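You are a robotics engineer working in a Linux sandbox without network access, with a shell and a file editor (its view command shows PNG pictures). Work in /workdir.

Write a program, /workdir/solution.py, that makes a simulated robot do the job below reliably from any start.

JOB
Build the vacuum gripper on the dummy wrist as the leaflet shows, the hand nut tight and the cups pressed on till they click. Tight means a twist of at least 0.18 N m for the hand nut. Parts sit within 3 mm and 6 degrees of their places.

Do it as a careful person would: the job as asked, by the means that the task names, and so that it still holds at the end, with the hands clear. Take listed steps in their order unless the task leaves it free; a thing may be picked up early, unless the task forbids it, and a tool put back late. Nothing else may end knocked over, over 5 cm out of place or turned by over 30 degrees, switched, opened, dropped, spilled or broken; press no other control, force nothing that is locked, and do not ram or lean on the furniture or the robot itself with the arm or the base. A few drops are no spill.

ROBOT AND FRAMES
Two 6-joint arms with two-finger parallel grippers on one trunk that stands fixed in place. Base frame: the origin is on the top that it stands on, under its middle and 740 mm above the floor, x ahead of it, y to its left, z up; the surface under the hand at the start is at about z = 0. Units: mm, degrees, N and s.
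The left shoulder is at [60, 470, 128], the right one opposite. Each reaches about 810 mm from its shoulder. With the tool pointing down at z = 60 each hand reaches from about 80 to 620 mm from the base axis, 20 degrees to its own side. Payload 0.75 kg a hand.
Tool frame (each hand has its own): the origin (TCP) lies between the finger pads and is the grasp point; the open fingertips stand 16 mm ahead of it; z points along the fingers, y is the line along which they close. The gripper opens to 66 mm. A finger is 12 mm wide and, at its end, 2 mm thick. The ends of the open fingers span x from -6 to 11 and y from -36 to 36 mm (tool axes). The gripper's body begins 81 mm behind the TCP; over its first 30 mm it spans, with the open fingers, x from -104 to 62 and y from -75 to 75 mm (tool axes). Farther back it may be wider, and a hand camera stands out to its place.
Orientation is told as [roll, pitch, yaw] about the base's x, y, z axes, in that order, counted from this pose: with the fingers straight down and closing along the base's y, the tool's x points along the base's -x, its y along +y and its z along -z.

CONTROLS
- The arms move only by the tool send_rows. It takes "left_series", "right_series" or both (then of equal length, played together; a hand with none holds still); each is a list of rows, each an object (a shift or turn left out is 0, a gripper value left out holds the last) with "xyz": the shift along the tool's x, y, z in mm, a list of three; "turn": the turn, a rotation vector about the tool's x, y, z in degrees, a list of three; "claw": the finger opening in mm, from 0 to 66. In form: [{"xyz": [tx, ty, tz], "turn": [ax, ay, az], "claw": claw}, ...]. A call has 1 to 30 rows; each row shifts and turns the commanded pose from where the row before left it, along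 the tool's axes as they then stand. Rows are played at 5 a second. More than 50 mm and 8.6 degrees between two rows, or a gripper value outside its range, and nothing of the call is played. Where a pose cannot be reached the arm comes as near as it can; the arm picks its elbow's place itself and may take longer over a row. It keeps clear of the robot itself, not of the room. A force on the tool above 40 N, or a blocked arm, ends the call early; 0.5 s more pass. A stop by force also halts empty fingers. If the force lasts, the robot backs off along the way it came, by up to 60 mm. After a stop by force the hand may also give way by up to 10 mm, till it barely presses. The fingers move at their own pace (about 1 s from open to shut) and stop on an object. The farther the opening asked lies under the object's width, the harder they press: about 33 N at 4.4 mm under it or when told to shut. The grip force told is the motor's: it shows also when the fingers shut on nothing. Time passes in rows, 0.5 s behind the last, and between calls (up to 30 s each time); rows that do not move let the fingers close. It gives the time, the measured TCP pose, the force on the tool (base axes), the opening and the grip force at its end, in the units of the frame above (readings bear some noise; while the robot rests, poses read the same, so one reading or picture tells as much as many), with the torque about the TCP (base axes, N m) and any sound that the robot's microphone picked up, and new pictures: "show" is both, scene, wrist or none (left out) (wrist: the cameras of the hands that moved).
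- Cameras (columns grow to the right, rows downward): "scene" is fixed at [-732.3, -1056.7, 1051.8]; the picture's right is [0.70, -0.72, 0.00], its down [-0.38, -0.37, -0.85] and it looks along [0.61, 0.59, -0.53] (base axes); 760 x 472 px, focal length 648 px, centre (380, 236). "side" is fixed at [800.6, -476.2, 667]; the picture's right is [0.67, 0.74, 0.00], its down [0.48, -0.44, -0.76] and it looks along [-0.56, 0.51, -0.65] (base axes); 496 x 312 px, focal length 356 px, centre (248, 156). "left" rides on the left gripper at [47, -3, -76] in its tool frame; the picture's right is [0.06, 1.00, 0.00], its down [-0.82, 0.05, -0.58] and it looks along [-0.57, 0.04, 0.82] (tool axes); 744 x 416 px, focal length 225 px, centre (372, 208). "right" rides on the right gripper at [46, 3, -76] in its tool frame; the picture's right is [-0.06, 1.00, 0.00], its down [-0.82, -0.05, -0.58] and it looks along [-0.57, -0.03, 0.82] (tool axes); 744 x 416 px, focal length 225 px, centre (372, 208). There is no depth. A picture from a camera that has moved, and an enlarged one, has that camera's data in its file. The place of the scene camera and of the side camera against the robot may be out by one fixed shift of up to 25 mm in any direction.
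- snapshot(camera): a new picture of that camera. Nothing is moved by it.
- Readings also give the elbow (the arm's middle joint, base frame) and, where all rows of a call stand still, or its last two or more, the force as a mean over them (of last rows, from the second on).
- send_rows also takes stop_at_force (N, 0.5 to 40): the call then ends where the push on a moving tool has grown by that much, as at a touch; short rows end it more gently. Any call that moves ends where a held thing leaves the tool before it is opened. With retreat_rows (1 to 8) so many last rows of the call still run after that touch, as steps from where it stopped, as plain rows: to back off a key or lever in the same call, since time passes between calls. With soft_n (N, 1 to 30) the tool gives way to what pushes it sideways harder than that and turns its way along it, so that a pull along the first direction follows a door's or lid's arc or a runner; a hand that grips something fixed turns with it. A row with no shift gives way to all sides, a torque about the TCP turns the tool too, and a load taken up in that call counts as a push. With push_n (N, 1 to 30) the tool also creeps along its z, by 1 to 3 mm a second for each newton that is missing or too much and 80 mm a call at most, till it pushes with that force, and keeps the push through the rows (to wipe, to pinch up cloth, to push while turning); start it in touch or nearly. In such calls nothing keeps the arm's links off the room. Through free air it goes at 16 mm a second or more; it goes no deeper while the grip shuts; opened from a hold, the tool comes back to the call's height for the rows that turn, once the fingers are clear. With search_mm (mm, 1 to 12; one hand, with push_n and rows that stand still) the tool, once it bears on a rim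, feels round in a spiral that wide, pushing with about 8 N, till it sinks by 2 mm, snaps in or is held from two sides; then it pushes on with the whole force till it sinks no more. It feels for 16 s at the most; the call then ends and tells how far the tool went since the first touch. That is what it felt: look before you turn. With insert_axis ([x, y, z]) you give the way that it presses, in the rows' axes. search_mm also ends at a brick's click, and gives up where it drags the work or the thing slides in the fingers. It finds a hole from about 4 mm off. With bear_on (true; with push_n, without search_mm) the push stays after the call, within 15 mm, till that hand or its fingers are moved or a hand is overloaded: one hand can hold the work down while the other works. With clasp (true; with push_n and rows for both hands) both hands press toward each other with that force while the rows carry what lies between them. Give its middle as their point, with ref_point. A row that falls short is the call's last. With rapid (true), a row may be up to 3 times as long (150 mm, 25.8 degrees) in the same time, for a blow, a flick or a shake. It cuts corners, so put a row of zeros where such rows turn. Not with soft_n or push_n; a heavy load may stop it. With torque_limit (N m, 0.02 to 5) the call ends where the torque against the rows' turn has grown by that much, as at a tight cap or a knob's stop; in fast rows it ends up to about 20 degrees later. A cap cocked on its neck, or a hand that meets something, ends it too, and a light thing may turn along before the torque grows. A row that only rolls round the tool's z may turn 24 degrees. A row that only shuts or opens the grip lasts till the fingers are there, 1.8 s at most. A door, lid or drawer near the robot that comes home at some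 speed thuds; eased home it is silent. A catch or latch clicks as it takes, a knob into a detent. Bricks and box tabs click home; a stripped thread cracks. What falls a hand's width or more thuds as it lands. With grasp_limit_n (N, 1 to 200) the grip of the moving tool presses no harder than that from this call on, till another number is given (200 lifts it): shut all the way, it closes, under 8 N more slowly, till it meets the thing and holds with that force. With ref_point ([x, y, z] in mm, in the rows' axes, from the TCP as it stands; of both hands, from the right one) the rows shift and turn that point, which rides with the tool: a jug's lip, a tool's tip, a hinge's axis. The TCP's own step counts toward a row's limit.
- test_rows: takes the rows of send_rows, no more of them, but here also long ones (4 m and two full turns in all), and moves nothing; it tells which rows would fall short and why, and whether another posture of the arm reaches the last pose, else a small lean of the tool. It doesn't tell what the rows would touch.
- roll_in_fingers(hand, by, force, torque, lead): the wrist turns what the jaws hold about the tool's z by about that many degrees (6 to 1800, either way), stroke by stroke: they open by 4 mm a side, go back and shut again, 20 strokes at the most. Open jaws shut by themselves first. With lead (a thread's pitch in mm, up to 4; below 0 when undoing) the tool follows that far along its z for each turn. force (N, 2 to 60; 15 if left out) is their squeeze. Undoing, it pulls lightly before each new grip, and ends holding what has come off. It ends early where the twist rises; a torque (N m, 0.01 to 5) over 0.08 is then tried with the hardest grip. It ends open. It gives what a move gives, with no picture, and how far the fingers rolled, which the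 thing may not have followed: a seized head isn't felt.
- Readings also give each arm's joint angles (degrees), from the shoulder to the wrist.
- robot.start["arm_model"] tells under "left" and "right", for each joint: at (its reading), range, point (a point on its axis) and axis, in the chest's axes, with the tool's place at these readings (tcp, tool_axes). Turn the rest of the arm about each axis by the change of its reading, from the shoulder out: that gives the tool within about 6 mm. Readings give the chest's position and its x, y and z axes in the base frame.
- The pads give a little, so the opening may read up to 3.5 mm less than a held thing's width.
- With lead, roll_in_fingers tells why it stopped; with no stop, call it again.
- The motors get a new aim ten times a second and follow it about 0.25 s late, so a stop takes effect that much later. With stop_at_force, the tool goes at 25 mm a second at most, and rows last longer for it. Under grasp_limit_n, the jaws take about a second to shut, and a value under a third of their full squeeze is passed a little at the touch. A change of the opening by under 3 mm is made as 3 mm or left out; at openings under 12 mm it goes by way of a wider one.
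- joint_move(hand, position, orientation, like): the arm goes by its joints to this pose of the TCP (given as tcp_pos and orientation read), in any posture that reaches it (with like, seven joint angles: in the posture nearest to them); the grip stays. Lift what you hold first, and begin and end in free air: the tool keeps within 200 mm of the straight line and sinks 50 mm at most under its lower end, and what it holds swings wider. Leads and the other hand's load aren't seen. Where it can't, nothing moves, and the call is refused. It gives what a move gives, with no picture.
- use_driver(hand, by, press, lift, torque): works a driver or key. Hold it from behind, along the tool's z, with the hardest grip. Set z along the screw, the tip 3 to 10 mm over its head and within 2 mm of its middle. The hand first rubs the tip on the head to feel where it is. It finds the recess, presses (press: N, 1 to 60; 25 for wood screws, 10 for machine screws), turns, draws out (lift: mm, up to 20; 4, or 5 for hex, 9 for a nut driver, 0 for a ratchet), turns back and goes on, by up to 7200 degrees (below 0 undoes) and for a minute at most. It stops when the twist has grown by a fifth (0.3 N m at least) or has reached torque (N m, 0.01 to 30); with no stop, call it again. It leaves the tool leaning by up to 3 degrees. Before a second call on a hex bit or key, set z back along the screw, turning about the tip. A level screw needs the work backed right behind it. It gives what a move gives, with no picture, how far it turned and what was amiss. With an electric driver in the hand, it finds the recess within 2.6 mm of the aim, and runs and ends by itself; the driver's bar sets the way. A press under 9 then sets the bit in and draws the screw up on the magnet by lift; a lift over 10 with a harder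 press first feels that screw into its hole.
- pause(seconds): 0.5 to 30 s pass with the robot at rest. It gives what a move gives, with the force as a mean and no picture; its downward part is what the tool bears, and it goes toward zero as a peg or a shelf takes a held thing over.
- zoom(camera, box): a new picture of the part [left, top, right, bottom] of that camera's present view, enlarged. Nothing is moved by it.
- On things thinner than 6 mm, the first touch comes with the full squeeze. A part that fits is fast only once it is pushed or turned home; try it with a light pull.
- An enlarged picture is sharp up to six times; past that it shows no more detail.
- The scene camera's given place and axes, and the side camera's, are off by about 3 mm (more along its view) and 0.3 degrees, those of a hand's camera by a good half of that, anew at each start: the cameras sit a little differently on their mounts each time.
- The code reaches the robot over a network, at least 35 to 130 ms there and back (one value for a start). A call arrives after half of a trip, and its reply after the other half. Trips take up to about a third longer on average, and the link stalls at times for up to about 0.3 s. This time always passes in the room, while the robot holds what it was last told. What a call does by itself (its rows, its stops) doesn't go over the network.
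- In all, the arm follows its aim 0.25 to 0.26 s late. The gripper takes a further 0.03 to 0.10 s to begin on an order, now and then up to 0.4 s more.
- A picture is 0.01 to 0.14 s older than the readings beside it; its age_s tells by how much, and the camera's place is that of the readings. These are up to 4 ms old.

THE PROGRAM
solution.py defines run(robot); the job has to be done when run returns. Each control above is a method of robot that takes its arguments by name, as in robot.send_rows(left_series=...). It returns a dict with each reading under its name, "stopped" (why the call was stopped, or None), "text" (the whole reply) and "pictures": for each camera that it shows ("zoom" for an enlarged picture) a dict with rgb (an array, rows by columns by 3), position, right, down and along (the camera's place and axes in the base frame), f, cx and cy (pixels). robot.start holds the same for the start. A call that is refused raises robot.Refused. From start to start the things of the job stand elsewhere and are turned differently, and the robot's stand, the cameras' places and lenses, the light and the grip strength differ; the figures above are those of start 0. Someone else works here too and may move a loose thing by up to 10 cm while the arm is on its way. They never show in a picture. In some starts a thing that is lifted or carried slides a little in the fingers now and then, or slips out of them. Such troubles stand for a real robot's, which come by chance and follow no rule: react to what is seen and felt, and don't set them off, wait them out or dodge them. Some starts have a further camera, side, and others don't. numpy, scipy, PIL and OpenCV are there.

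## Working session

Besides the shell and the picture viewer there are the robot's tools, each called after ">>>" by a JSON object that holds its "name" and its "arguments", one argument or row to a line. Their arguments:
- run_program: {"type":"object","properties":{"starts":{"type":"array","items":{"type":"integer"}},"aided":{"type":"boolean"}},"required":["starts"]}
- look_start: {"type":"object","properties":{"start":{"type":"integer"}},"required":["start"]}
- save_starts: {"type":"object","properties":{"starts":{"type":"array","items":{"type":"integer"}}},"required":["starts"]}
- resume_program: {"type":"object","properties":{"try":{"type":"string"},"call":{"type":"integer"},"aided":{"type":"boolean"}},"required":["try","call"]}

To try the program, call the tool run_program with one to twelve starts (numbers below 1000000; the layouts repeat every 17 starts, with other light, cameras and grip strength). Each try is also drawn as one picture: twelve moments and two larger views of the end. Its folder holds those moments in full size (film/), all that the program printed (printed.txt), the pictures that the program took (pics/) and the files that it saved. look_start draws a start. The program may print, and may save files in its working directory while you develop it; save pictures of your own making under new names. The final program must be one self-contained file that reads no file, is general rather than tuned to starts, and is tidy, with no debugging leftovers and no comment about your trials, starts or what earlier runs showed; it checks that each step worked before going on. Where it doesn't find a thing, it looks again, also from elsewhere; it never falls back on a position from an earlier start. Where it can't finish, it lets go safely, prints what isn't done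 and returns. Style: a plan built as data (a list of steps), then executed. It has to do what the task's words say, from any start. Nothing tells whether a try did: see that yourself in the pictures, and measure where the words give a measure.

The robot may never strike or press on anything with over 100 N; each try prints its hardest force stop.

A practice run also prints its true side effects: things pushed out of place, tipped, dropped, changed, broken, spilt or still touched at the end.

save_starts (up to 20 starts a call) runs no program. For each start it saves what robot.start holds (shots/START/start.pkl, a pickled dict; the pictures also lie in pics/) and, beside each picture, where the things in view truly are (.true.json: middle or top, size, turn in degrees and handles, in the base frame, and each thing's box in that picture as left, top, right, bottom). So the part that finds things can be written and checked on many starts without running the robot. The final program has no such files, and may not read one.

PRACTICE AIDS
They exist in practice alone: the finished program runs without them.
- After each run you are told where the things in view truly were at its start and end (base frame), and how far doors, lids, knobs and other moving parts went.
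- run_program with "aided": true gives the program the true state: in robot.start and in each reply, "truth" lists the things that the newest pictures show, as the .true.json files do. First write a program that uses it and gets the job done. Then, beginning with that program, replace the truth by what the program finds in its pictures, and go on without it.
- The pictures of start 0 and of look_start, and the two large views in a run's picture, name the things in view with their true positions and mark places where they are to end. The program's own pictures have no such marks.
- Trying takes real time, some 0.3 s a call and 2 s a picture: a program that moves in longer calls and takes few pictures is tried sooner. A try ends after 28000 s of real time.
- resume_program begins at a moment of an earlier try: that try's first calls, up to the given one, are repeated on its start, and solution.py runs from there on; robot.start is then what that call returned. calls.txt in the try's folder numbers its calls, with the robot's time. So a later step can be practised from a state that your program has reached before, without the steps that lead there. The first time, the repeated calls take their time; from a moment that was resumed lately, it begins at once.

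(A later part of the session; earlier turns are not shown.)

View /workdir/pics/a.png

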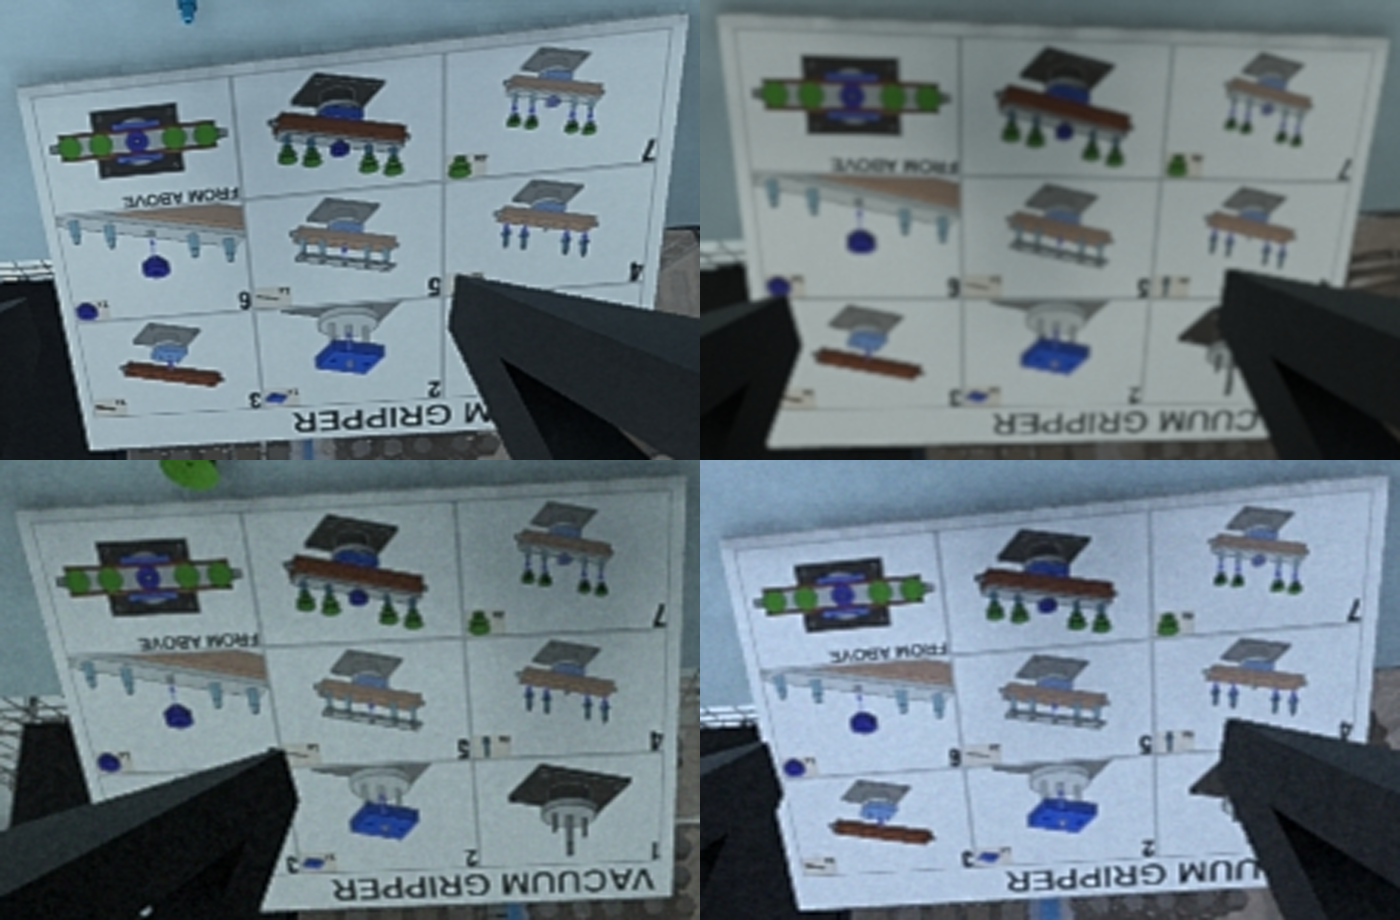

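>>> {"name": "run_program", "arguments": {
  "starts": [261,262,263,264,265,266,267,268,269,270,271,272]
}}

```text
start 261: the program ran to its end; ended at 821 s after 513 calls; force stops 0; side effects: none; picture: runs/041_start261/film.png
truly, at the start (base frame, mm): wrist adapter middle [393.0, -172.0, 8.0], turned -69.0 degrees; vacuum manifold middle [322.0, 44.0, 11.0], turned -74.0 degrees; cup stem middle [95.0, -229.0, 26.0], turned 163.0 degrees; cup stem middle [155.0, -176.0, 26.0], turned -22.0 degrees; cup stem middle [229.0, -483.0, 26.0], turned 57.0 degrees; cup stem middle [226.0, -411.0, 26.0], turned 157.0 degrees; clamp strip middle [203.0, 238.0, 18.0], turned -80.0 degrees; hand nut middle [94.0, 210.0, 9.0], turned 48.0 degrees; suction cup middle [391.0, -292.0, 12.0], turned 90.0 degrees; suction cup middle [228.0, -363.0, 12.0], turned -5.0 degrees; suction cup middle [113.0, -107.0, 12.0], turned -12.0 degrees; suction cup middle [221.0, -226.0, 12.0], turned 144.0 degrees; stem holder middle [305.0, -355.0, 9.0], turned -90.0 degrees; strip rest middle [203.0, 238.0, 7.0], turned -80.0 degrees; leaflet middle [572.0, -163.0, 133.0], turned -96.0 degrees
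truly, at the end (base frame, mm): wrist adapter middle [255.0, -120.0, 50.0], turned -90.0 degrees; vacuum manifold middle [255.0, -120.0, 69.0], turned -91.0 degrees; cup stem middle [256.0, -73.0, 93.0], turned 134.0 degrees; cup stem middle [256.0, -33.0, 93.0], turned -46.0 degrees; cup stem middle [254.0, -207.0, 93.0], turned 74.0 degrees; cup stem middle [255.0, -167.0, 93.0], turned -136.0 degrees; clamp strip middle [254.0, -121.0, 88.0], turned 89.0 degrees; hand nut middle [255.0, -120.0, 101.0], turned 147.0 degrees; suction cup middle [254.0, -207.0, 122.0], turned 135.0 degrees; suction cup middle [256.0, -33.0, 122.0], turned 25.0 degrees; suction cup middle [256.0, -73.0, 122.0], turned 4.0 degrees; suction cup middle [255.0, -167.0, 122.0], turned 125.0 degrees; stem holder middle [305.0, -355.0, 9.0], turned -90.0 degrees; strip rest middle [203.0, 239.0, 7.0], turned -80.0 degrees; leaflet middle [572.0, -163.0, 133.0], turned -96.0 degrees
[79] clear the site: the cup is no longer where it was
[513] The vacuum gripper is built.

start 262: the program ran to its end; ended at 742 s after 504 calls; force stops 0; side effects: none; picture: runs/041_start262/film.png
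truly, at the start (base frame, mm): wrist adapter middle [145.0, 56.0, 8.0], turned -27.0 degrees; vacuum manifold middle [434.0, 299.0, 11.0], turned -44.0 degrees; cup stem middle [342.0, -5.0, 26.0], turned 90.0 degrees; cup stem middle [147.0, -58.0, 26.0], turned -47.0 degrees; cup stem middle [113.0, -340.0, 26.0], turned -161.0 degrees; cup stem middle [85.0, -91.0, 26.0], turned 75.0 degrees; clamp strip middle [208.0, 279.0, 18.0], turned -79.0 degrees; hand nut middle [235.0, 137.0, 9.0], turned -102.0 degrees; suction cup middle [399.0, -20.0, 12.0], turned -152.0 degrees; suction cup middle [382.0, -226.0, 12.0], turned -109.0 degrees; suction cup middle [399.0, -398.0, 12.0], turned -22.0 degrees; suction cup middle [219.0, -287.0, 12.0], turned 117.0 degrees; strip rest middle [208.0, 279.0, 7.0], turned -79.0 degrees; leaflet middle [561.0, -49.0, 133.0], turned -97.0 degrees; stem holder middle [305.0, -305.0, 9.0], turned -90.0 degrees
truly, at the end (base frame, mm): wrist adapter middle [255.0, -70.0, 50.0], turned -90.0 degrees; vacuum manifold middle [255.0, -70.0, 69.0], turned -90.0 degrees; cup stem middle [255.0, -117.0, 93.0], turned 105.0 degrees; cup stem middle [255.0, 17.0, 93.0], turned -74.0 degrees; cup stem middle [254.0, -157.0, 93.0], turned -178.0 degrees; cup stem middle [255.0, -23.0, 93.0], turned 44.0 degrees; clamp strip middle [254.0, -71.0, 88.0], turned 90.0 degrees; hand nut middle [255.0, -70.0, 101.0], turned -43.0 degrees; suction cup middle [254.0, -157.0, 122.0], turned -106.0 degrees; suction cup middle [255.0, -117.0, 122.0], turned -94.0 degrees; suction cup middle [255.0, -23.0, 122.0], turned 55.0 degrees; suction cup middle [255.0, 17.0, 122.0], turned 134.0 degrees; stem holder middle [305.0, -305.0, 9.0], turned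 -90.0 degrees; strip rest middle [208.0, 279.0, 7.0], turned -79.0 degrees
[504] The vacuum gripper is built.

start 263: the program ran to its end; ended at 924 s after 567 calls; force stops 0; side effects: none; picture: runs/041_start263/film.png
truly, at the start (base frame, mm): wrist adapter middle [393.0, 96.0, 8.0], turned 96.0 degrees; vacuum manifold middle [442.0, 294.0, 11.0], turned -97.0 degrees; cup stem middle [318.0, 137.0, 26.0], turned 136.0 degrees; cup stem middle [295.0, -259.0, 26.0], turned -90.0 degrees; cup stem middle [469.0, 24.0, 26.0], turned -24.0 degrees; cup stem middle [199.0, -106.0, 26.0], turned 62.0 degrees; clamp strip middle [139.0, 240.0, 18.0], turned -65.0 degrees; hand nut middle [356.0, -96.0, 9.0], turned -99.0 degrees; suction cup middle [202.0, -318.0, 12.0], turned -87.0 degrees; suction cup middle [331.0, -425.0, 12.0], turned -117.0 degrees; suction cup middle [198.0, -448.0, 12.0], turned -34.0 degrees; suction cup middle [286.0, -123.0, 12.0], turned -103.0 degrees; stem holder middle [355.0, -255.0, 9.0], turned -90.0 degrees; strip rest middle [139.0, 240.0, 7.0], turned -65.0 degrees; leaflet middle [622.0, -37.0, 133.0], turned -82.0 degrees
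truly, at the end (base frame, mm): wrist adapter middle [305.0, -20.0, 50.0], turned 90.0 degrees; vacuum manifold middle [305.0, -20.0, 69.0], turned -91.0 degrees; cup stem middle [306.0, 67.0, 93.0], turned 105.0 degrees; cup stem middle [306.0, 27.0, 93.0], turned -78.0 degrees; cup stem middle [304.0, -107.0, 93.0], turned -73.0 degrees; cup stem middle [304.0, -67.0, 93.0], turned 43.0 degrees; clamp strip middle [305.0, -20.0, 88.0], turned -91.0 degrees; hand nut middle [305.0, -20.0, 101.0], turned -65.0 degrees; suction cup middle [306.0, 67.0, 122.0], turned -44.0 degrees; suction cup middle [306.0, 27.0, 122.0], turned 140.0 degrees; suction cup middle [304.0, -107.0, 122.0], turned 41.0 degrees; suction cup middle [304.0, -67.0, 122.0], turned -117.0 degrees; stem holder middle [355.0, -255.0, 9.0], turned -90.0 degrees; strip rest middle [139.0, 240.0, 7.0], turned -65.0 degrees
[567] The vacuum gripper is built.

start 264: the program ran to its end; ended at 761 s after 492 calls; force stops 0; side effects: none; picture: runs/041_start264/film.png
truly, at the start (base frame, mm): wrist adapter middle [102.0, 24.0, 8.0], turned -162.0 degrees; vacuum manifold middle [323.0, 257.0, 11.0], turned -100.0 degrees; cup stem middle [283.0, -78.0, 26.0], turned -34.0 degrees; cup stem middle [368.0, -298.0, 26.0], turned -45.0 degrees; cup stem middle [166.0, 124.0, 26.0], turned 25.0 degrees; cup stem middle [125.0, -265.0, 26.0], turned -23.0 degrees; clamp strip middle [164.0, 263.0, 18.0], turned -56.0 degrees; hand nut middle [369.0, 95.0, 9.0], turned 14.0 degrees; suction cup middle [220.0, -208.0, 12.0], turned -27.0 degrees; suction cup middle [361.0, 27.0, 12.0], turned -103.0 degrees; suction cup middle [391.0, -37.0, 12.0], turned -145.0 degrees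; suction cup middle [386.0, -386.0, 12.0], turned -65.0 degrees; stem holder middle [305.0, -205.0, 9.0], turned -90.0 degrees; leaflet middle [580.0, 29.0, 133.0], turned -103.0 degrees; strip rest middle [164.0, 263.0, 7.0], turned -56.0 degrees
truly, at the end (base frame, mm): wrist adapter middle [255.0, 30.0, 50.0], turned 90.0 degrees; vacuum manifold middle [255.0, 30.0, 69.0], turned -91.0 degrees; cup stem middle [256.0, 77.0, 93.0], turned -15.0 degrees; cup stem middle [254.0, -17.0, 93.0], turned -16.0 degrees; cup stem middle [257.0, 117.0, 93.0], turned 43.0 degrees; cup stem middle [254.0, -57.0, 93.0], turned -41.0 degrees; clamp strip middle [256.0, 29.0, 88.0], turned -92.0 degrees; hand nut middle [255.0, 30.0, 101.0], turned 119.0 degrees; suction cup middle [256.0, 77.0, 122.0], turned -27.0 degrees; suction cup middle [257.0, 117.0, 122.0], turned -133.0 degrees; suction cup middle [254.0, -57.0, 122.0], turned -115.0 degrees; suction cup middle [254.0, -17.0, 122.0], turned -20.0 degrees; strip rest middle [164.0, 263.0, 7.0], turned -56.0 degrees; stem holder middle [305.0, -205.0, 9.0], turned -90.0 degrees
[492] The vacuum gripper is built.

start 265: the program ran to its end; ended at 804 s after 624 calls; force stops 0; side effects: none; picture: runs/041_start265/film.png
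truly, at the start (base frame, mm): wrist adapter middle [73.0, 321.0, 8.0], turned -12.0 degrees; vacuum manifold middle [361.0, 285.0, 11.0], turned -91.0 degrees; cup stem middle [224.0, 123.0, 26.0], turned -7.0 degrees; cup stem middle [254.0, -125.0, 26.0], turned 72.0 degrees; cup stem middle [389.0, -336.0, 26.0], turned -28.0 degrees; cup stem middle [61.0, -315.0, 26.0], turned -175.0 degrees; clamp strip middle [258.0, 307.0, 18.0], turned -89.0 degrees; hand nut middle [186.0, -40.0, 9.0], turned -109.0 degrees; suction cup middle [275.0, 104.0, 12.0], turned 10.0 degrees; suction cup middle [389.0, -224.0, 12.0], turned -56.0 degrees; suction cup middle [185.0, -215.0, 12.0], turned -130.0 degrees; suction cup middle [179.0, -441.0, 12.0], turned -36.0 degrees; strip rest middle [258.0, 307.0, 7.0], turned -89.0 degrees; leaflet middle [554.0, 17.0, 133.0], turned -85.0 degrees; stem holder middle [305.0, -255.0, 9.0], turned -90.0 degrees
truly, at the end (base frame, mm): wrist adapter middle [255.0, -20.0, 50.0], turned -90.0 degrees; vacuum manifold middle [255.0, -20.0, 69.0], turned -90.0 degrees; cup stem middle [255.0, 67.0, 94.0], turned -15.0 degrees; cup stem middle [255.0, 27.0, 94.0], turned 83.0 degrees; cup stem middle [255.0, -67.0, 94.0], turned 15.0 degrees; cup stem middle [255.0, -107.0, 94.0], turned 163.0 degrees; clamp strip middle [211.0, -23.0, 12.0], turned -66.0 degrees; hand nut middle [121.0, -45.0, 9.0], turned -111.0 degrees; suction cup middle [357.0, 85.0, 12.0], turned 10.0 degrees; suction cup middle [389.0, -224.0, 12.0], turned -56.0 degrees; suction cup middle [185.0, -215.0, 12.0], turned -130.0 degrees; suction cup middle [179.0, -441.0, 12.0], turned -36.0 degrees; strip rest middle [258.0, 307.0, 7.0], turned -89.0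 degrees; stem holder middle [305.0, -255.0, 9.0], turned -90.0 degrees
[305] fit the clamp strip: the move was stopped: stopped in row 25 (left hand): the held thing left the tool; the commanded pose is now the measured one
[323] fit the clamp strip: the hand nut is no longer where it was
[361] fit the clamp strip: the clamp strip cannot be reached
[397] fit the clamp strip: the clamp strip cannot be reached
[519] fit the clamp strip: the clamp strip cannot be reached
[621] fit the clamp strip: the clamp strip cannot be reached
[624] Not done: fit the clamp strip; fit the hand nut; tighten the hand nut; fit the cup at +87 mm; fit the cup at +47 mm; fit the cup at -47 mm; fit the cup at -87 mm

start 266: the program ran to its end; ended at 827 s after 525 calls; force stops 0; side effects: none; picture: runs/041_start266/film.png
truly, at the start (base frame, mm): wrist adapter middle [126.0, 142.0, 8.0], turned 12.0 degrees; vacuum manifold middle [334.0, 162.0, 11.0], turned -108.0 degrees; cup stem middle [187.0, -219.0, 26.0], turned -34.0 degrees; cup stem middle [195.0, -319.0, 26.0], turned 16.0 degrees; cup stem middle [214.0, 28.0, 26.0], turned -12.0 degrees; cup stem middle [247.0, -517.0, 26.0], turned -80.0 degrees; clamp strip middle [173.0, 288.0, 18.0], turned -66.0 degrees; hand nut middle [354.0, -50.0, 9.0], turned -28.0 degrees; suction cup middle [146.0, -99.0, 12.0], turned 100.0 degrees; suction cup middle [378.0, -133.0, 12.0], turned -60.0 degrees; suction cup middle [292.0, -178.0, 12.0], turned 60.0 degrees; suction cup middle [182.0, -424.0, 12.0], turned -75.0 degrees; stem holder middle [305.0, -305.0, 9.0], turned -90.0 degrees; leaflet middle [576.0, -119.0, 133.0], turned -93.0 degrees; strip rest middle [173.0, 288.0, 7.0], turned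 -66.0 degrees
truly, at the end (base frame, mm): wrist adapter middle [255.0, -70.0, 50.0], turned 90.0 degrees; vacuum manifold middle [255.0, -70.0, 69.0], turned 90.0 degrees; cup stem middle [255.0, 17.0, 93.0], turned -44.0 degrees; cup stem middle [254.0, -23.0, 93.0], turned 37.0 degrees; cup stem middle [255.0, -157.0, 93.0], turned -85.0 degrees; cup stem middle [255.0, -117.0, 93.0], turned -4.0 degrees; clamp strip middle [255.0, -71.0, 88.0], turned -90.0 degrees; hand nut middle [255.0, -70.0, 101.0], turned 134.0 degrees; suction cup middle [255.0, -117.0, 122.0], turned 71.0 degrees; suction cup middle [254.0, -23.0, 122.0], turned -14.0 degrees; suction cup middle [255.0, 17.0, 122.0], turned 74.0 degrees; suction cup middle [255.0, -157.0, 122.0], turned 0.0 degrees; stem holder middle [305.0, -305.0, 9.0], turned -90.0 degrees; strip rest middle [174.0, 289.0, 7.0], turned -66.0 degrees
[476] fit the cup at -87 mm: the arm fell short of a pose
[525] The vacuum gripper is built.

start 267: the program ran to its end; ended at 909 s after 583 calls; force stops 0; side effects: none; picture: runs/041_start267/film.png
truly, at the start (base frame, mm): wrist adapter middle [404.0, 80.0, 8.0], turned 115.0 degrees; vacuum manifold middle [382.0, 307.0, 11.0], turned 58.0 degrees; cup stem middle [387.0, -152.0, 26.0], turned -136.0 degrees; cup stem middle [513.0, -276.0, 26.0], turned -54.0 degrees; cup stem middle [90.0, -151.0, 26.0], turned -172.0 degrees; cup stem middle [411.0, -90.0, 26.0], turned -36.0 degrees; clamp strip middle [265.0, 315.0, 18.0], turned -90.0 degrees; hand nut middle [136.0, 193.0, 9.0], turned -120.0 degrees; suction cup middle [208.0, -68.0, 12.0], turned 176.0 degrees; suction cup middle [292.0, 80.0, 12.0], turned 138.0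 degrees; suction cup middle [446.0, -278.0, 12.0], turned -32.0 degrees; suction cup middle [236.0, -357.0, 12.0], turned 70.0 degrees; stem holder middle [355.0, -255.0, 9.0], turned -90.0 degrees; strip rest middle [265.0, 315.0, 7.0], turned -90.0 degrees; leaflet middle [584.0, 2.0, 133.0], turned -86.0 degrees
truly, at the end (base frame, mm): wrist adapter middle [305.0, -20.0, 50.0], turned -90.0 degrees; vacuum manifold middle [305.0, -20.0, 69.0], turned -90.0 degrees; cup stem middle [305.0, 27.0, 93.0], turned -119.0 degrees; cup stem middle [305.0, -107.0, 93.0], turned -101.0 degrees; cup stem middle [305.0, 67.0, 93.0], turned 127.0 degrees; cup stem middle [305.0, -67.0, 93.0], turned -13.0 degrees; clamp strip middle [306.0, -21.0, 88.0], turned -90.0 degrees; hand nut middle [305.0, -20.0, 101.0], turned 16.0 degrees; suction cup middle [305.0, 67.0, 122.0], turned -94.0 degrees; suction cup middle [305.0, -107.0, 122.0], turned 34.0 degrees; suction cup middle [305.0, -67.0, 122.0], turned 28.0 degrees; suction cup middle [305.0, 27.0, 122.0], turned 131.0 degrees; strip rest middle [264.0, 315.0, 7.0], turned -90.0 degrees; stem holder middle [355.0, -255.0, 9.0], turned -90.0 degrees
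[98] fit the adapter: the move was stopped: stopped in row 7 (left hand): the held thing left the tool; the commanded pose is now the measured one
[150] fit the manifold: the move was stopped: stopped in row 8 (left hand): the held thing left the tool; the commanded pose is now the measured one
[425] fit the cup at +87 mm: the cup is no longer where it was
[583] The vacuum gripper is built.

start 268: the program ran to its end; ended at 736 s after 489 calls; force stops 0; side effects: none; picture: runs/041_start268/film.png
truly, at the start (base frame, mm): wrist adapter middle [193.0, 11.0, 8.0], turned 166.0 degrees; vacuum manifold middle [463.0, 232.0, 11.0], turned 14.0 degrees; cup stem middle [245.0, -151.0, 26.0], turned -168.0 degrees; cup stem middle [374.0, -182.0, 26.0], turned 166.0 degrees; cup stem middle [319.0, -181.0, 26.0], turned -111.0 degrees; cup stem middle [168.0, -81.0, 26.0], turned 173.0 degrees; clamp strip middle [219.0, 194.0, 18.0], turned -117.0 degrees; hand nut middle [502.0, 320.0, 9.0], turned 128.0 degrees; suction cup middle [523.0, -356.0, 12.0], turned -111.0 degrees; suction cup middle [193.0, -262.0, 12.0], turned 26.0 degrees; suction cup middle [289.0, -395.0, 12.0], turned 52.0 degrees; suction cup middle [155.0, -207.0, 12.0], turned 57.0 degrees; stem holder middle [355.0, -305.0, 9.0], turned -90.0 degrees; strip rest middle [219.0, 194.0, 7.0], turned -117.0 degrees; leaflet middle [609.0, -89.0, 133.0], turned -75.0 degrees
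truly, at the end (base frame, mm): wrist adapter middle [305.0, -70.0, 50.0], turned -89.0 degrees; vacuum manifold middle [305.0, -70.0, 69.0], turned -89.0 degrees; cup stem middle [307.0, -157.0, 93.0], turned 76.0 degrees; cup stem middle [306.0, -117.0, 93.0], turned -177.0 degrees; cup stem middle [305.0, -23.0, 93.0], turned -101.0 degrees; cup stem middle [304.0, 17.0, 93.0], turned -164.0 degrees; clamp strip middle [305.0, -70.0, 88.0], turned 91.0 degrees; hand nut middle [305.0, -70.0, 101.0], turned 170.0 degrees; suction cup middle [307.0, -157.0, 122.0], turned -17.0 degrees; suction cup middle [305.0, -23.0, 122.0], turned 57.0 degrees; suction cup middle [304.0, 17.0, 122.0], turned 96.0 degrees; suction cup middle [306.0, -117.0, 122.0], turned 42.0 degrees; stem holder middle [355.0, -305.0, 9.0], turned -90.0 degrees; strip rest middle [219.0, 193.0, 7.0], turned -117.0 degrees
[489] The vacuum gripper is built.

start 269: the program ran to its end; ended at 803 s after 530 calls; force stops 0; side effects: none; picture: runs/041_start269/film.png
truly, at the start (base frame, mm): wrist adapter middle [287.0, -211.0, 8.0], turned -141.0 degrees; vacuum manifold middle [285.0, 127.0, 11.0], turned 111.0 degrees; cup stem middle [339.0, -47.0, 26.0], turned 110.0 degrees; cup stem middle [335.0, -326.0, 26.0], turned 32.0 degrees; cup stem middle [130.0, -363.0, 26.0], turned -156.0 degrees; cup stem middle [182.0, -278.0, 26.0], turned -89.0 degrees; clamp strip middle [136.0, 206.0, 18.0], turned -100.0 degrees; hand nut middle [13.0, -207.0, 9.0], turned -162.0 degrees; suction cup middle [187.0, 11.0, 12.0], turned -108.0 degrees; suction cup middle [285.0, -57.0, 12.0], turned -73.0 degrees; suction cup middle [91.0, -190.0, 12.0], turned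 -104.0 degrees; suction cup middle [83.0, -131.0, 12.0], turned -118.0 degrees; stem holder middle [255.0, -355.0, 9.0], turned -90.0 degrees; leaflet middle [518.0, -188.0, 133.0], turned -103.0 degrees; strip rest middle [136.0, 206.0, 7.0], turned -100.0 degrees
truly, at the end (base frame, mm): wrist adapter middle [205.0, -120.0, 50.0], turned -90.0 degrees; vacuum manifold middle [205.0, -120.0, 69.0], turned 90.0 degrees; cup stem middle [205.0, -34.0, 93.0], turned 135.0 degrees; cup stem middle [205.0, -168.0, 93.0], turned 41.0 degrees; cup stem middle [205.0, -208.0, 93.0], turned -134.0 degrees; cup stem middle [205.0, -73.0, 93.0], turned -75.0 degrees; clamp strip middle [205.0, -120.0, 88.0], turned -90.0 degrees; hand nut middle [205.0, -120.0, 101.0], turned -61.0 degrees; suction cup middle [205.0, -73.0, 122.0], turned -79.0 degrees; suction cup middle [205.0, -208.0, 122.0], turned -13.0 degrees; suction cup middle [205.0, -168.0, 122.0], turned -133.0 degrees; suction cup middle [205.0, -34.0, 122.0], turned -118.0 degrees; stem holder middle [255.0, -355.0, 9.0], turned -90.0 degrees; strip rest middle [136.0, 206.0, 7.0], turned -100.0 degrees; leaflet middle [518.0, -188.0, 133.0], turned -103.0 degrees
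[287] fit the clamp strip: the move was stopped: stopped in row 7 (left hand): the held thing left the tool; the commanded pose is now the measured one
[530] The vacuum gripper is built.

start 270: the program ran to its end; ended at 867 s after 538 calls; force stops 0; side effects: none; picture: runs/041_start270/film.png
truly, at the start (base frame, mm): wrist adapter middle [179.0, 100.0, 8.0], turned -179.0 degrees; vacuum manifold middle [350.0, 232.0, 11.0], turned -57.0 degrees; cup stem middle [349.0, -337.0, 26.0], turned -93.0 degrees; cup stem middle [164.0, -246.0, 26.0], turned -141.0 degrees; cup stem middle [401.0, 13.0, 26.0], turned 5.0 degrees; cup stem middle [159.0, -178.0, 7.0], turned -66.0 degrees; clamp strip middle [111.0, 227.0, 18.0], turned -87.0 degrees; hand nut middle [251.0, 79.0, 9.0], turned 120.0 degrees; suction cup middle [391.0, -108.0, 12.0], turned 0.0 degrees; suction cup middle [114.0, -272.0, 12.0], turned 175.0 degrees; suction cup middle [117.0, -42.0, 12.0], turned 120.0 degrees; suction cup middle [322.0, -250.0, 12.0], turned -49.0 degrees; leaflet middle [572.0, 26.0, 133.0], turned -80.0 degrees; stem holder middle [229.0, -231.0, 9.0], turned -96.0 degrees; strip rest middle [111.0, 227.0, 7.0], turned -87.0 degrees
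truly, at the end (base frame, mm): wrist adapter middle [255.0, -20.0, 50.0], turned -90.0 degrees; vacuum manifold middle [255.0, -20.0, 69.0], turned -90.0 degrees; cup stem middle [255.0, -67.0, 93.0], turned -58.0 degrees; cup stem middle [255.0, 27.0, 93.0], turned -120.0 degrees; cup stem middle [255.0, 67.0, 93.0], turned -15.0 degrees; cup stem middle [255.0, -107.0, 93.0], turned -31.0 degrees; clamp strip middle [256.0, -21.0, 88.0], turned -90.0 degrees; hand nut middle [255.0, -20.0, 101.0], turned -164.0 degrees; suction cup middle [255.0, 27.0, 122.0], turned 44.0 degrees; suction cup middle [255.0, -67.0, 122.0], turned 162.0 degrees; suction cup middle [255.0, 67.0, 122.0], turned 121.0 degrees; suction cup middle [255.0, -107.0, 122.0], turned -3.0 degrees; stem holder middle [229.0, -231.0, 9.0], turned -96.0 degrees; strip rest middle [111.0, 228.0, 7.0], turned -87.0 degrees
[96] fit the adapter: the move was stopped: stopped in row 4 (left hand): the held thing left the tool; the commanded pose is now the measured one
[538] The vacuum gripper is built.

start 271: the program ran to its end; ended at 755 s after 497 calls; force stops 0; side effects: none; picture: runs/041_start271/film.png
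truly, at the start (base frame, mm): wrist adapter middle [37.0, 228.0, 8.0], turned 142.0 degrees; vacuum manifold middle [296.0, 213.0, 11.0], turned -175.0 degrees; cup stem middle [370.0, -247.0, 26.0], turned -175.0 degrees; cup stem middle [109.0, -210.0, 26.0], turned 32.0 degrees; cup stem middle [410.0, 113.0, 26.0], turned -102.0 degrees; cup stem middle [205.0, -133.0, 26.0], turned -133.0 degrees; clamp strip middle [259.0, 402.0, 18.0], turned -87.0 degrees; hand nut middle [80.0, 60.0, 9.0], turned 46.0 degrees; suction cup middle [338.0, 69.0, 12.0], turned -171.0 degrees; suction cup middle [157.0, 122.0, 12.0], turned 150.0 degrees; suction cup middle [208.0, -226.0, 12.0], turned 175.0 degrees; suction cup middle [58.0, -257.0, 12.0], turned -50.0 degrees; strip rest middle [259.0, 402.0, 7.0], turned -87.0 degrees; stem holder middle [305.0, -205.0, 9.0], turned -90.0 degrees
truly, at the end (base frame, mm): wrist adapter middle [255.0, 30.0, 50.0], turned 90.0 degrees; vacuum manifold middle [255.0, 30.0, 69.0], turned 90.0 degrees; cup stem middle [255.0, -17.0, 93.0], turned -165.0 degrees; cup stem middle [255.0, 77.0, 93.0], turned 49.0 degrees; cup stem middle [255.0, 117.0, 93.0], turned -107.0 degrees; cup stem middle [255.0, -57.0, 93.0], turned -117.0 degrees; clamp strip middle [255.0, 30.0, 88.0], turned -90.0 degrees; hand nut middle [255.0, 30.0, 101.0], turned 180.0 degrees; suction cup middle [255.0, 77.0, 122.0], turned 130.0 degrees; suction cup middle [255.0, 117.0, 122.0], turned -120.0 degrees; suction cup middle [255.0, -57.0, 122.0], turned -154.0 degrees; suction cup middle [255.0, -17.0, 122.0], turned -79.0 degrees; strip rest middle [259.0, 402.0, 7.0], turned -87.0 degrees; stem holder middle [305.0, -205.0, 9.0], turned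 -90.0 degrees
[497] The vacuum gripper is built.

start 272: the program ran to its end; ended at 938 s after 574 calls; force stops 0; side effects: none; picture: runs/041_start272/film.png
truly, at the start (base frame, mm): wrist adapter middle [412.0, 288.0, 8.0], turned 140.0 degrees; vacuum manifold middle [181.0, 36.0, 11.0], turned -58.0 degrees; cup stem middle [300.0, 116.0, 26.0], turned 91.0 degrees; cup stem middle [419.0, -260.0, 26.0], turned 11.0 degrees; cup stem middle [460.0, 18.0, 26.0], turned 150.0 degrees; cup stem middle [419.0, -360.0, 26.0], turned 84.0 degrees; clamp strip middle [328.0, 343.0, 18.0], turned -94.0 degrees; hand nut middle [201.0, 388.0, 9.0], turned -151.0 degrees; suction cup middle [430.0, 71.0, 12.0], turned 102.0 degrees; suction cup middle [140.0, -189.0, 12.0], turned -1.0 degrees; suction cup middle [362.0, -39.0, 12.0], turned -64.0 degrees; suction cup middle [433.0, -138.0, 12.0], turned -120.0 degrees; stem holder middle [355.0, -205.0, 9.0], turned -90.0 degrees; strip rest middle [328.0, 343.0, 7.0], turned -94.0 degrees; leaflet middle [600.0, 106.0, 133.0], turned -92.0 degrees
truly, at the end (base frame, mm): wrist adapter middle [305.0, 30.0, 50.0], turned 90.0 degrees; vacuum manifold middle [305.0, 30.0, 69.0], turned -89.0 degrees; cup stem middle [304.0, 118.0, 93.0], turned 105.0 degrees; cup stem middle [304.0, 77.0, 93.0], turned 81.0 degrees; cup stem middle [306.0, -56.0, 93.0], turned 105.0 degrees; cup stem middle [305.0, -16.0, 93.0], turned 135.0 degrees; clamp strip middle [304.0, 31.0, 88.0], turned -89.0 degrees; hand nut middle [305.0, 30.0, 101.0], turned -56.0 degrees; suction cup middle [304.0, 118.0, 122.0], turned 87.0 degrees; suction cup middle [304.0, 77.0, 122.0], turned -15.0 degrees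; suction cup middle [306.0, -56.0, 122.0], turned 57.0 degrees; suction cup middle [305.0, -16.0, 122.0], turned -105.0 degrees; strip rest middle [328.0, 343.0, 7.0], turned -94.0 degrees; stem holder middle [355.0, -205.0, 9.0], turned -90.0 degrees
[574] The vacuum gripper is built.
```

```bash
cd /workdir && dev/sm 041 && W=190 dev/lg 041_start265 'STATE clamp_strip' 70
```

```text
041_start261: takes 14 snaps 4 searches 4 tw 0.31 0.30  other:  lowfits 0
041_start262: takes 14 snaps 4 searches 2 tw 0.34 0.41  other:  lowfits 0
041_start263: takes 17 snaps 4 searches 2 tw 0.31 0.30  other:  lowfits 0
041_start264: takes 14 snaps 4 searches 1 tw 0.33 0.33  other:  lowfits 0
041_start265: takes 11 snaps 0 searches 0 tw  other:  1 heard: thud  lowfits 0
041_start266: takes 16 snaps 4 searches 0 tw 0.31 0.32  other:  lowfits 0
041_start267: takes 19 snaps 4 searches 1 tw 0.32 0.31  other:  lowfits 0
041_start268: takes 14 snaps 4 searches 1 tw 0.33 0.31  other:  lowfits 0
041_start269: takes 15 snaps 4 searches 1 tw 0.31 0.35  other:  lowfits 0
041_start270: takes 16 snaps 4 searches 0 tw 0.31 0.31  other:  lowfits 0
041_start271: takes 14 snaps 4 searches 0 tw 0.35 0.35  other:  lowfits 0
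041_start272: takes 18 snaps 4 searches 1 tw 0.31 0.31  other:  lowfits 0
[294] STATE clamp_strip
[294] TAKE clamp strip left slant 1 0 cost 5.9 room 12.0 (260.0 300.8 13.5 | 90.4 tilt 0.7) q [-40. -3. 135. -1. 48. 50.] [-69. 39. 56. 0. 85. 22.]
[298] fit clamp strip score 0.89 n 175 (260.8 302.3 14.7 | 90.5 tilt 0.2) moved [ 1.5 -0.7 1.3 -0.9 -0.2 0.1]
[301] settled in 0 off [-0.73 -0.14 0.35 -0.14 -0.01 -0.21] F [ 0.3 -1.1 1.1] gap 39.4
[303] gap 25.8
[304] {} t 434.6 heard: thud / stopped in row 25 (left hand): the held thing left the tool [cmd=meas]
[305] PRINT fit the clamp strip: the move was stopped: stopped in row 25 (left hand): the held thing left the tool; the commanded pose is now the measured one
[316] fit clamp strip score 0.86 n 195 (209.5 -27.3 12.4 | 114.1 tilt 4.6) moved [-37.1 0.1 -1.6 -0.6 4.6 4.8]
[316] TAKE hand nut right slant 10 10 cost 3.7 room 7.4 (185.1 -45.8 0.5 | 0.0 tilt 0.5) q [ 77. 21. 102. -10. 50. 53.] [ 78. 10. 120. -1. 40. 4.]
[320] fit hand nut score 0.00 n 142 (181.7 -33.8 4.2 | 2.5 tilt 4.9) moved [-3.5 12. 3.6 4.5 0.6 2.4]
[323] fit hand nut score 0.90 n 151 (121.0 -48.9 1.0 | 0.1 tilt 0.4) moved [ 0.2 -2.2 1. 0.4 -0.2 0.1]
[323] PRINT fit the clamp strip: the hand nut is no longer where it was
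[327] fit clamp strip score 0.25 n 250 (308.5 330.4 16.1 | 56.7 tilt 1.6) moved [-14.2 28.3 2.1 1.5 0.6 10.5]
[327] fit clamp strip score 0.25 n 252 (314.3 350.9 3.2 | 55.7 tilt 1.3) moved [-12.7 28.1 3.2 1.3 0.2 9.5]
[328] fit hand nut score 0.89 n 152 (119.7 -49.9 0.0 | 0.1 tilt 0.4) moved [ 0.6 -2.2 0. 0.4 0. 0.1]
[329] fit cup score 0.84 n 79 (183.6 -219.9 -0.6 | 0.0 tilt 0.0) moved [ 1.6 0.6 -0.6 0. 0. 0. ]
[330] fit cup score 0.88 n 131 (176.1 -446.8 0.9 | -0.2 tilt 0.3) moved [-2.4 4.7 0.9 -0.3 -0.1 -0.2]
[331] fit cup score 0.84 n 116 (387.7 -230.3 -0.3 | 0.0 tilt 0.4) moved [-5.1 0.1 -0.3 -0.2 0.3 0. ]
[332] fit stem holder score 0.69 n 187 (208.4 -0.2 -13.5 | 112.8 tilt 4.8) moved [-21.9 -7.1 -13.5 -2.3 4.2 3.7]
[333] fit stem holder score 0.25 n 273 (311.3 344.5 5.9 | 48.2 tilt 1.7) moved [-13.9 29.1 5.9 1.7 0.4 2. ]
[334] fit stem holder score 0.78 n 208 (303.3 -261.3 -0.3 | 89.2 tilt 2.5) moved [-30.5 0.4 -0.3 0. 2.5 3.4]
[337] fit clamp strip score 0.17 n 237 (449.9 440.2 5.3 | 60.4 tilt 2.0) moved [ 5.5 41.9 -8.7 1.6 1.1 10.2]
[337] fit clamp strip score 0.16 n 253 (459.6 467.7 -14.2 | 60.6 tilt 2.2) moved [ 8.4 44.9 -14.2 1.3 1.8 10.4]
[338] fit cup score 0.69 n 49 (358.7 81.6 -5.3 | -1.2 tilt 0.8) moved [10.5 -6.7 -5.3 -0.8 0. -1.2]
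[338] fit cup score 0.59 n 48 (360.3 99.5 15.1 | -90.2 tilt 81.6) moved [ -0.1 12.2 24.7 96.6 -1.2 -13.1]
[338] fit cup score 0.42 n 30 (373.3 88.1 9.2 | -148.5 tilt 67.7) moved [ 12.5 -0.2 34. 139.3 -1. -58.4]
[338] fit cup score 0.21 n 44 (360.6 88.3 26.6 | 179.1 tilt 179.0) moved [-12.5 0. -2.6 -0.1 -1. 0.9]
[339] fit stem holder score 0.70 n 182 (219.9 -25.1 -15.1 | 112.6 tilt 5.5) moved [-43.8 -9.2 -15.1 -2.8 4.7 3.5]
[340] fit stem holder score 0.17 n 257 (454.3 446.5 1.3 | 54.3 tilt 1.3) moved [-3.5 37.7 1.3 1.3 0.2 4.1]
[343] fit clamp strip score 0.31 n 318 (602.2 503.4 -3.9 | 62.1 tilt 0.9) moved [ -0.8 10.2 -17.9 -0.3 0.8 4.6]
[343] fit clamp strip score 0.33 n 318 (621.6 539.5 -18.6 | 62.1 tilt 1.0) moved [ 7.9 11.9 -18.6 -0.2 1. 4.5]
[344] fit cup score 0.88 n 140 (358.8 79.2 -1.7 | 0.1 tilt 0.1) moved [-2.3 -2.3 -1.7 0.1 0. 0.1]
[345] fit stem holder score 0.32 n 338 (611.2 505.4 -5.9 | 62.1 tilt 0.8) moved [-16. 2.8 -5.9 -0.7 0.4 4.5]
[351] fit clamp strip score 0.24 n 295 (321.0 -341.5 -1.5 | 124.3 tilt 2.3) moved [ 10.5 23.3 -15.5 0.6 -2.2 -3.3]
[351] fit clamp strip score 0.27 n 266 (335.3 -367.0 -7.2 | 124.8 tilt 1.3) moved [ 0.5 19.1 -7.2 0.5 -1.2 -2.8]
[352] fit stem holder score 0.39 n 111 (236.2 0.8 3.0 | 113.8 tilt 5.0) moved [-21.8 -32.7 3. -4. 3.1 4.3]
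[353] fit stem holder score 0.25 n 258 (335.7 -358.2 6.2 | 127.6 tilt 1.0) moved [ 1.2 16.1 6.2 1. 0.1 -0.1]
[356] fit clamp strip score 0.78 n 207 (212.3 -25.2 16.3 | 114.6 tilt 5.4) moved [-41.4 2.2 2.3 -0.3 5.4 5.5]
[356] fit clamp strip score 0.82 n 213 (211.1 -26.4 10.7 | 113.9 tilt 3.3) moved [-35.7 1. 10.7 0.3 3.2 4.8]
[359] fit stem holder score 0.22 n 278 (636.4 -489.9 -30.7 | 101.5 tilt 2.0) moved [ 7.5 -0.2 -30.7 0.8 -1.8 11.8]
[361] PRINT fit the clamp strip: the clamp strip cannot be reached
[365] fit clamp strip score 0.25 n 274 (324.1 -333.7 9.3 | 126.8 tilt 1.1) moved [10.4 15.5 -4.7 0.7 -0.9 -0.9]
[365] fit clamp strip score 0.27 n 266 (335.5 -363.2 -5.1 | 127.5 tilt 0.9) moved [-1.2 16.1 -5.1 0.8 -0.4 -0.2]
[366] fit hand nut score 0.89 n 153 (119.2 -47.2 -1.3 | -0.1 tilt 0.1) moved [ 0. 2.1 -1.3 -0.1 -0. -0.1]
[367] fit cup score 0.90 n 151 (182.4 -217.7 -2.0 | -0.1 tilt 0.2) moved [-1.4 4.3 -2. 0.2 -0. -0.1]
[368] fit stem holder score 0.43 n 220 (211.9 -8.8 4.0 | 113.6 tilt 2.4) moved [-22.5 -9. 4. -0.9 2.2 4.2]
[369] fit stem holder score 0.25 n 258 (337.6 -357.1 6.3 | 129.9 tilt 1.0) moved [-3.6 13.5 6.3 0.8 0.5 2.2]
[372] fit clamp strip score 0.44 n 279 (296.7 -264.6 -6.6 | 89.9 tilt 4.2) moved [-12.7 3.5 -20.6 2.5 -3.3 4.7]
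[372] fit clamp strip score 0.46 n 279 (297.4 -272.1 -10.5 | 89.6 tilt 3.0) moved [ -3.1 7. -10.5 2.6 -1.4 4.4]
[373] fit cup score 0.88 n 138 (387.0 -230.7 -3.5 | 0.3 tilt 0.1) moved [ 3.1 1.8 -3.5 -0.1 -0.1 0.3]
[374] fit stem holder score 0.47 n 198 (219.2 -26.0 3.3 | 113.8 tilt 3.4) moved [-41.1 -9.6 3.3 -1.9 2.8 4.3]
[375] fit stem holder score 0.83 n 302 (302.1 -261.5 -4.5 | 89.4 tilt 0.1) moved [ 2.3 1.6 -4.5 -0.1 -0.1 4.1]
[378] fit cup score 0.82 n 122 (357.1 80.9 -1.3 | -0.0 tilt 0.4) moved [-3.4 1.6 -1.3 0.1 0.4 -0. ]
[384] fit clamp strip score 0.23 n 238 (322.6 335.0 23.1 | 48.6 tilt 1.5) moved [-4.1 24. 9.1 1.4 -0.4 2.4]
[384] fit clamp strip score 0.24 n 262 (315.4 346.8 5.1 | 52.6 tilt 1.4) moved [-18. 27.1 5.1 1.4 0.2 6.4]
[385] fit cup score 0.88 n 131 (176.1 -447.1 1.1 | -0.3 tilt 0.3) moved [-3.4 5.8 1.1 -0.3 0. -0.3]
[386] fit stem holder score 0.70 n 183 (209.1 -1.8 -13.0 | 112.9 tilt 4.0) moved [-20. -5.4 -13. -2.1 3.4 3.8]
[387] fit stem holder score 0.26 n 316 (314.1 313.2 -16.6 | 47.5 tilt 2.0) moved [-37.6 8.1 -16.6 -0.3 2. 1.3]
[390] fit clamp strip score 0.16 n 270 (445.7 436.5 -2.1 | 61.0 tilt 2.1) moved [ -1.4 42.1 -16.1 1.2 1.7 10.6]
[390] fit clamp strip score 0.17 n 266 (452.7 452.6 -9.3 | 60.9 tilt 1.7) moved [-9.1 39.9 -9.3 1.2 1.2 10.5]
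[391] fit stem holder score 0.69 n 209 (208.6 2.6 -17.1 | 112.6 tilt 5.6) moved [-18.2 -6.4 -17.1 -2.7 4.8 3.9]
[394] fit clamp strip score 0.29 n 318 (590.1 474.0 -6.6 | 62.0 tilt 1.6) moved [-15.7 8.9 -20.6 -0.4 1.5 4.2]
[394] fit clamp strip score 0.33 n 318 (608.7 508.2 -18.3 | 62.1 tilt 1.5) moved [ -8.2 10.3 -18.3 -0.1 1.5 4.4]
[395] fit stem holder score 0.30 n 338 (619.0 513.3 -10.2 | 61.9 tilt 1.4) moved [ 11.7 4.7 -10.2 -0.7 1.2 4.2]
[397] PRINT fit the clamp strip: the clamp strip cannot be reached
[401] fit clamp strip score 0.27 n 285 (306.4 332.9 12.3 | 48.6 tilt 2.3) moved [-23.2 35.7 -1.7 1.8 1.5 2.6]
[401] fit clamp strip score 0.23 n 260 (319.0 356.0 4.4 | 52.3 tilt 1.7) moved [-15.4 32.4 4.4 1.7 0.2 6.3]
[404] fit clamp strip score 0.15 n 245 (447.8 446.7 2.5 | 61.0 tilt 1.9) moved [ 12.9 43.1 -11.5 1.3 1.3 10.3]
[404] fit clamp strip score 0.16 n 296 (448.8 453.0 -15.0 | 56.8 tilt 2.0) moved [ -6. 39.3 -15. 1.2 1.6 6.1]
[407] fit clamp strip score 0.31 n 318 (605.9 506.7 -2.3 | 61.8 tilt 1.0) moved [ 9. 11.1 -16.3 -0.1 1. 4.1]
```

View /workdir/runs/041_start265/film.png

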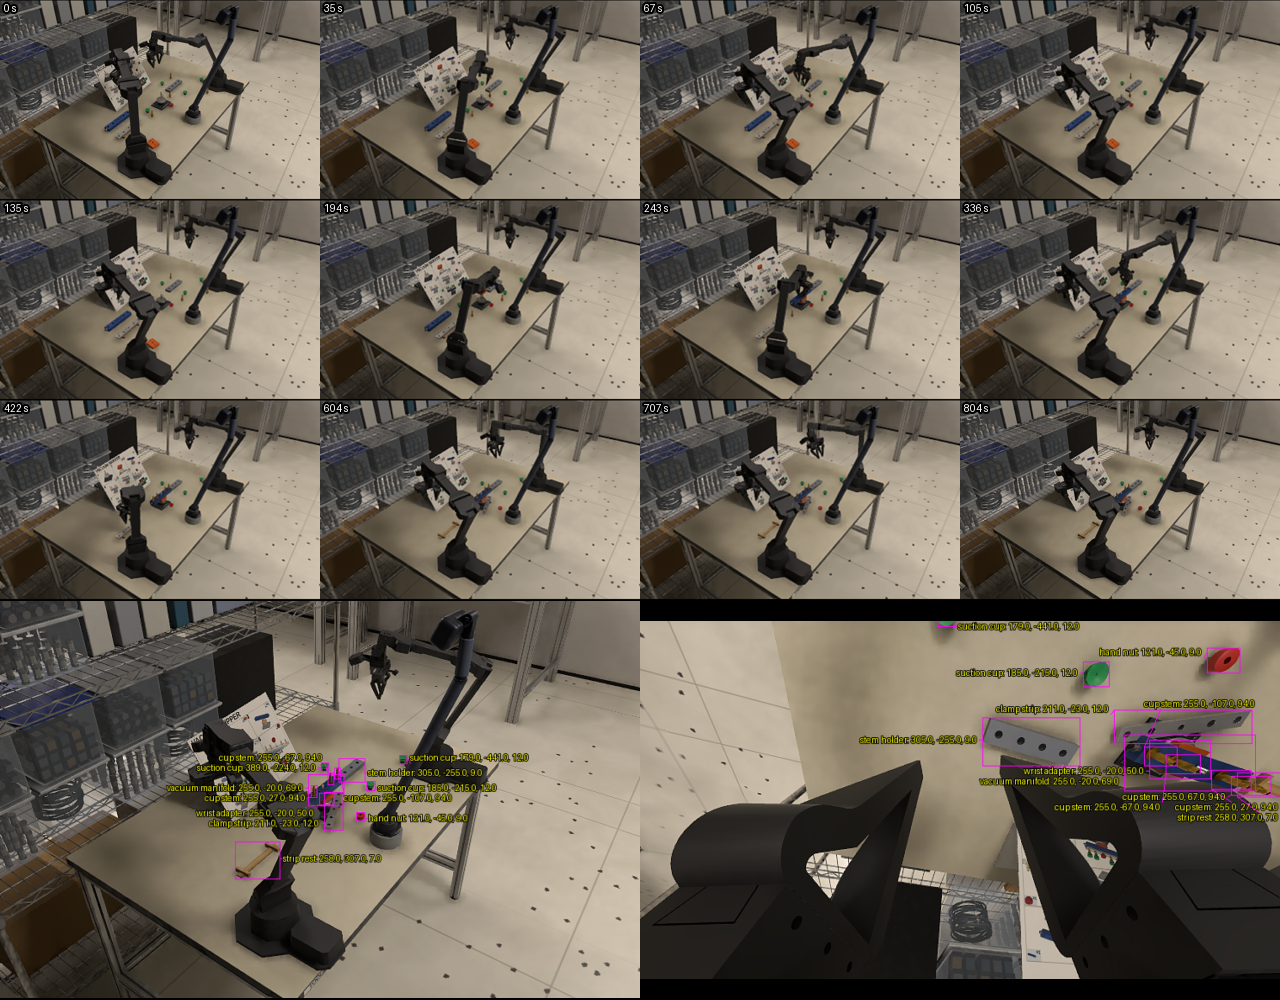

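```bash
cd /workdir && for f in runs/0{29,3?,4?}_*/log.txt; do grep -n 'left the tool \[' $f | while IFS=: read n rest; do t=$(head -n $n $f | grep TAKE | tail -1 | sed 's/ slant.*room [0-9.]*//; s/ q .*//'); nx=$(tail -n +$n $f | grep -m1 TAKE | sed 's/ slant.*room [0-9.]*//; s/ q .*//'); echo "$(basename $(dirname $f)) $t | $(echo $rest | sed 's/ {} t [0-9.]*//; s/(.* hand): the held thing left the tool.*//') | $nx"; done; done; echo; grep -h 'PRINT' runs/0{35,39,4?}_*/log.txt | sed 's/^\[[0-9]*\] PRINT //; s/ at [-+][0-9]* mm//; s/stopped in row.*hand): //' | sort | uniq -c | sort -rn | cut -c1-130
```

```text
029_start218 [253] TAKE stem right (124.6 -362.2 0.3 | 0.0 tilt 0.1) | [293] send_rows stops so far: 1, the hardest at 48 N / stopped in row 4  | [300] TAKE stem right (114.5 -335.3 8.0 | -134.6 tilt 99.9)
033_start213 [315] TAKE hand nut left (371.7 98.3 0.2 | 0.1 tilt 0.7) | [424] send_rows stopped in row 1  | [442] TAKE cup left (364.7 31.0 -0.4 | -0.0 tilt 0.3)
039_start242 [65] TAKE adapter right (102.1 48.8 -1.6 | 0.0 tilt 0.6) | [76] send_rows stopped in row 6  | [83] TAKE adapter left (108.8 42.0 -1.2 | -3.1 tilt 0.3)
039_start243 [120] TAKE manifold left (426.5 213.7 -1.4 | 5.8 tilt 0.8) | [130] send_rows stopped in row 8  | [137] TAKE manifold left (416.2 279.5 1.5 | 11.8 tilt 0.2)
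039_start245 [102] TAKE manifold left (445.5 294.0 -0.2 | 136.2 tilt 0.9) | [112] send_rows stopped in row 8  | [119] TAKE manifold left (447.8 310.5 -1.1 | 141.2 tilt 3.6)
039_start245 [320] TAKE hand nut right (179.0 80.1 -0.0 | -0.7 tilt 0.0) | [396] send_rows stopped in row 1  | [421] TAKE cup right (229.0 -290.8 -0.1 | 0.0 tilt 0.4)
040_start259 [102] TAKE manifold left (375.1 266.9 -2.6 | 96.0 tilt 0.0) | [113] send_rows stopped in row 8  | [120] TAKE manifold left (373.5 263.7 0.8 | 98.2 tilt 0.3)
040_start259 [290] TAKE hand nut left (410.1 38.0 -2.0 | 0.0 tilt 0.7) | [300] send_rows heard: thud / stopped in row 30  | [307] TAKE hand nut right (179.1 -78.3 14.5 | -179.9 tilt 179.0)
041_start265 [294] TAKE clamp strip left (260.0 300.8 13.5 | 90.4 tilt 0.7) | [304] send_rows heard: thud / stopped in row 25  | [316] TAKE hand nut right (185.1 -45.8 0.5 | 0.0 tilt 0.5)
041_start267 [88] TAKE adapter left (399.2 84.1 1.7 | 116.2 tilt 0.8) | [97] send_rows stopped in row 7  | [104] TAKE adapter left (395.9 82.3 0.1 | 118.1 tilt 1.0)
041_start267 [139] TAKE manifold left (374.1 310.0 3.7 | 58.3 tilt 0.3) | [149] send_rows stopped in row 8  | [156] TAKE manifold left (358.9 320.5 0.9 | 55.4 tilt 0.2)
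041_start269 [276] TAKE clamp strip left (131.8 207.8 12.0 | 80.3 tilt 0.3) | [286] send_rows stopped in row 7  | [296] TAKE clamp strip left (124.6 208.6 15.6 | 72.6 tilt 0.3)
041_start270 [85] TAKE adapter left (182.8 102.0 1.6 | 1.7 tilt 1.1) | [95] send_rows stopped in row 4  | [102] TAKE adapter left (177.4 105.5 0.2 | 1.7 tilt 1.2)

     43 The vacuum gripper is built.
      9 fit the cup: the cup is no longer where it was
      7 fit the cup: the arm fell short of a pose
      6 fit the cup: no cup was found within reach
      5 fit the manifold: the manifold is no longer where it was
      4 fit the manifold: the move was stopped: the held thing left the tool; the commanded pose is now the measured one
      4 fit the clamp strip: the clamp strip cannot be reached
      3 fit the cup: the cup has shifted in the fingers
      3 fit the adapter: the move was stopped: the held thing left the tool; the commanded pose is now the measured one
      2 fit the stem: the stem has shifted in the fingers
      2 fit the hand nut: the hand nut is no longer where it was
      2 fit the clamp strip: the move was stopped: the held thing left the tool; the commanded pose is now the measured one
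      2 fit the adapter: the adapter is no longer where it was
      2 Not done: fit the cup
      1 tighten the hand nut: the hand nut is not down on the strip
      1 fit the stem: the stem was not gripped
      1 fit the hand nut: the move was stopped: the held thing left the tool; the commanded pose is now the measured one
      1 fit the clamp strip: the hand nut is no longer where it was
      1 clear the site: the cup is no longer where it was
      1 Not done: fit the clamp strip; fit the hand nut; tighten the hand nut; fit the cup; fit the cup at +47 mm; fit the cup at 
```

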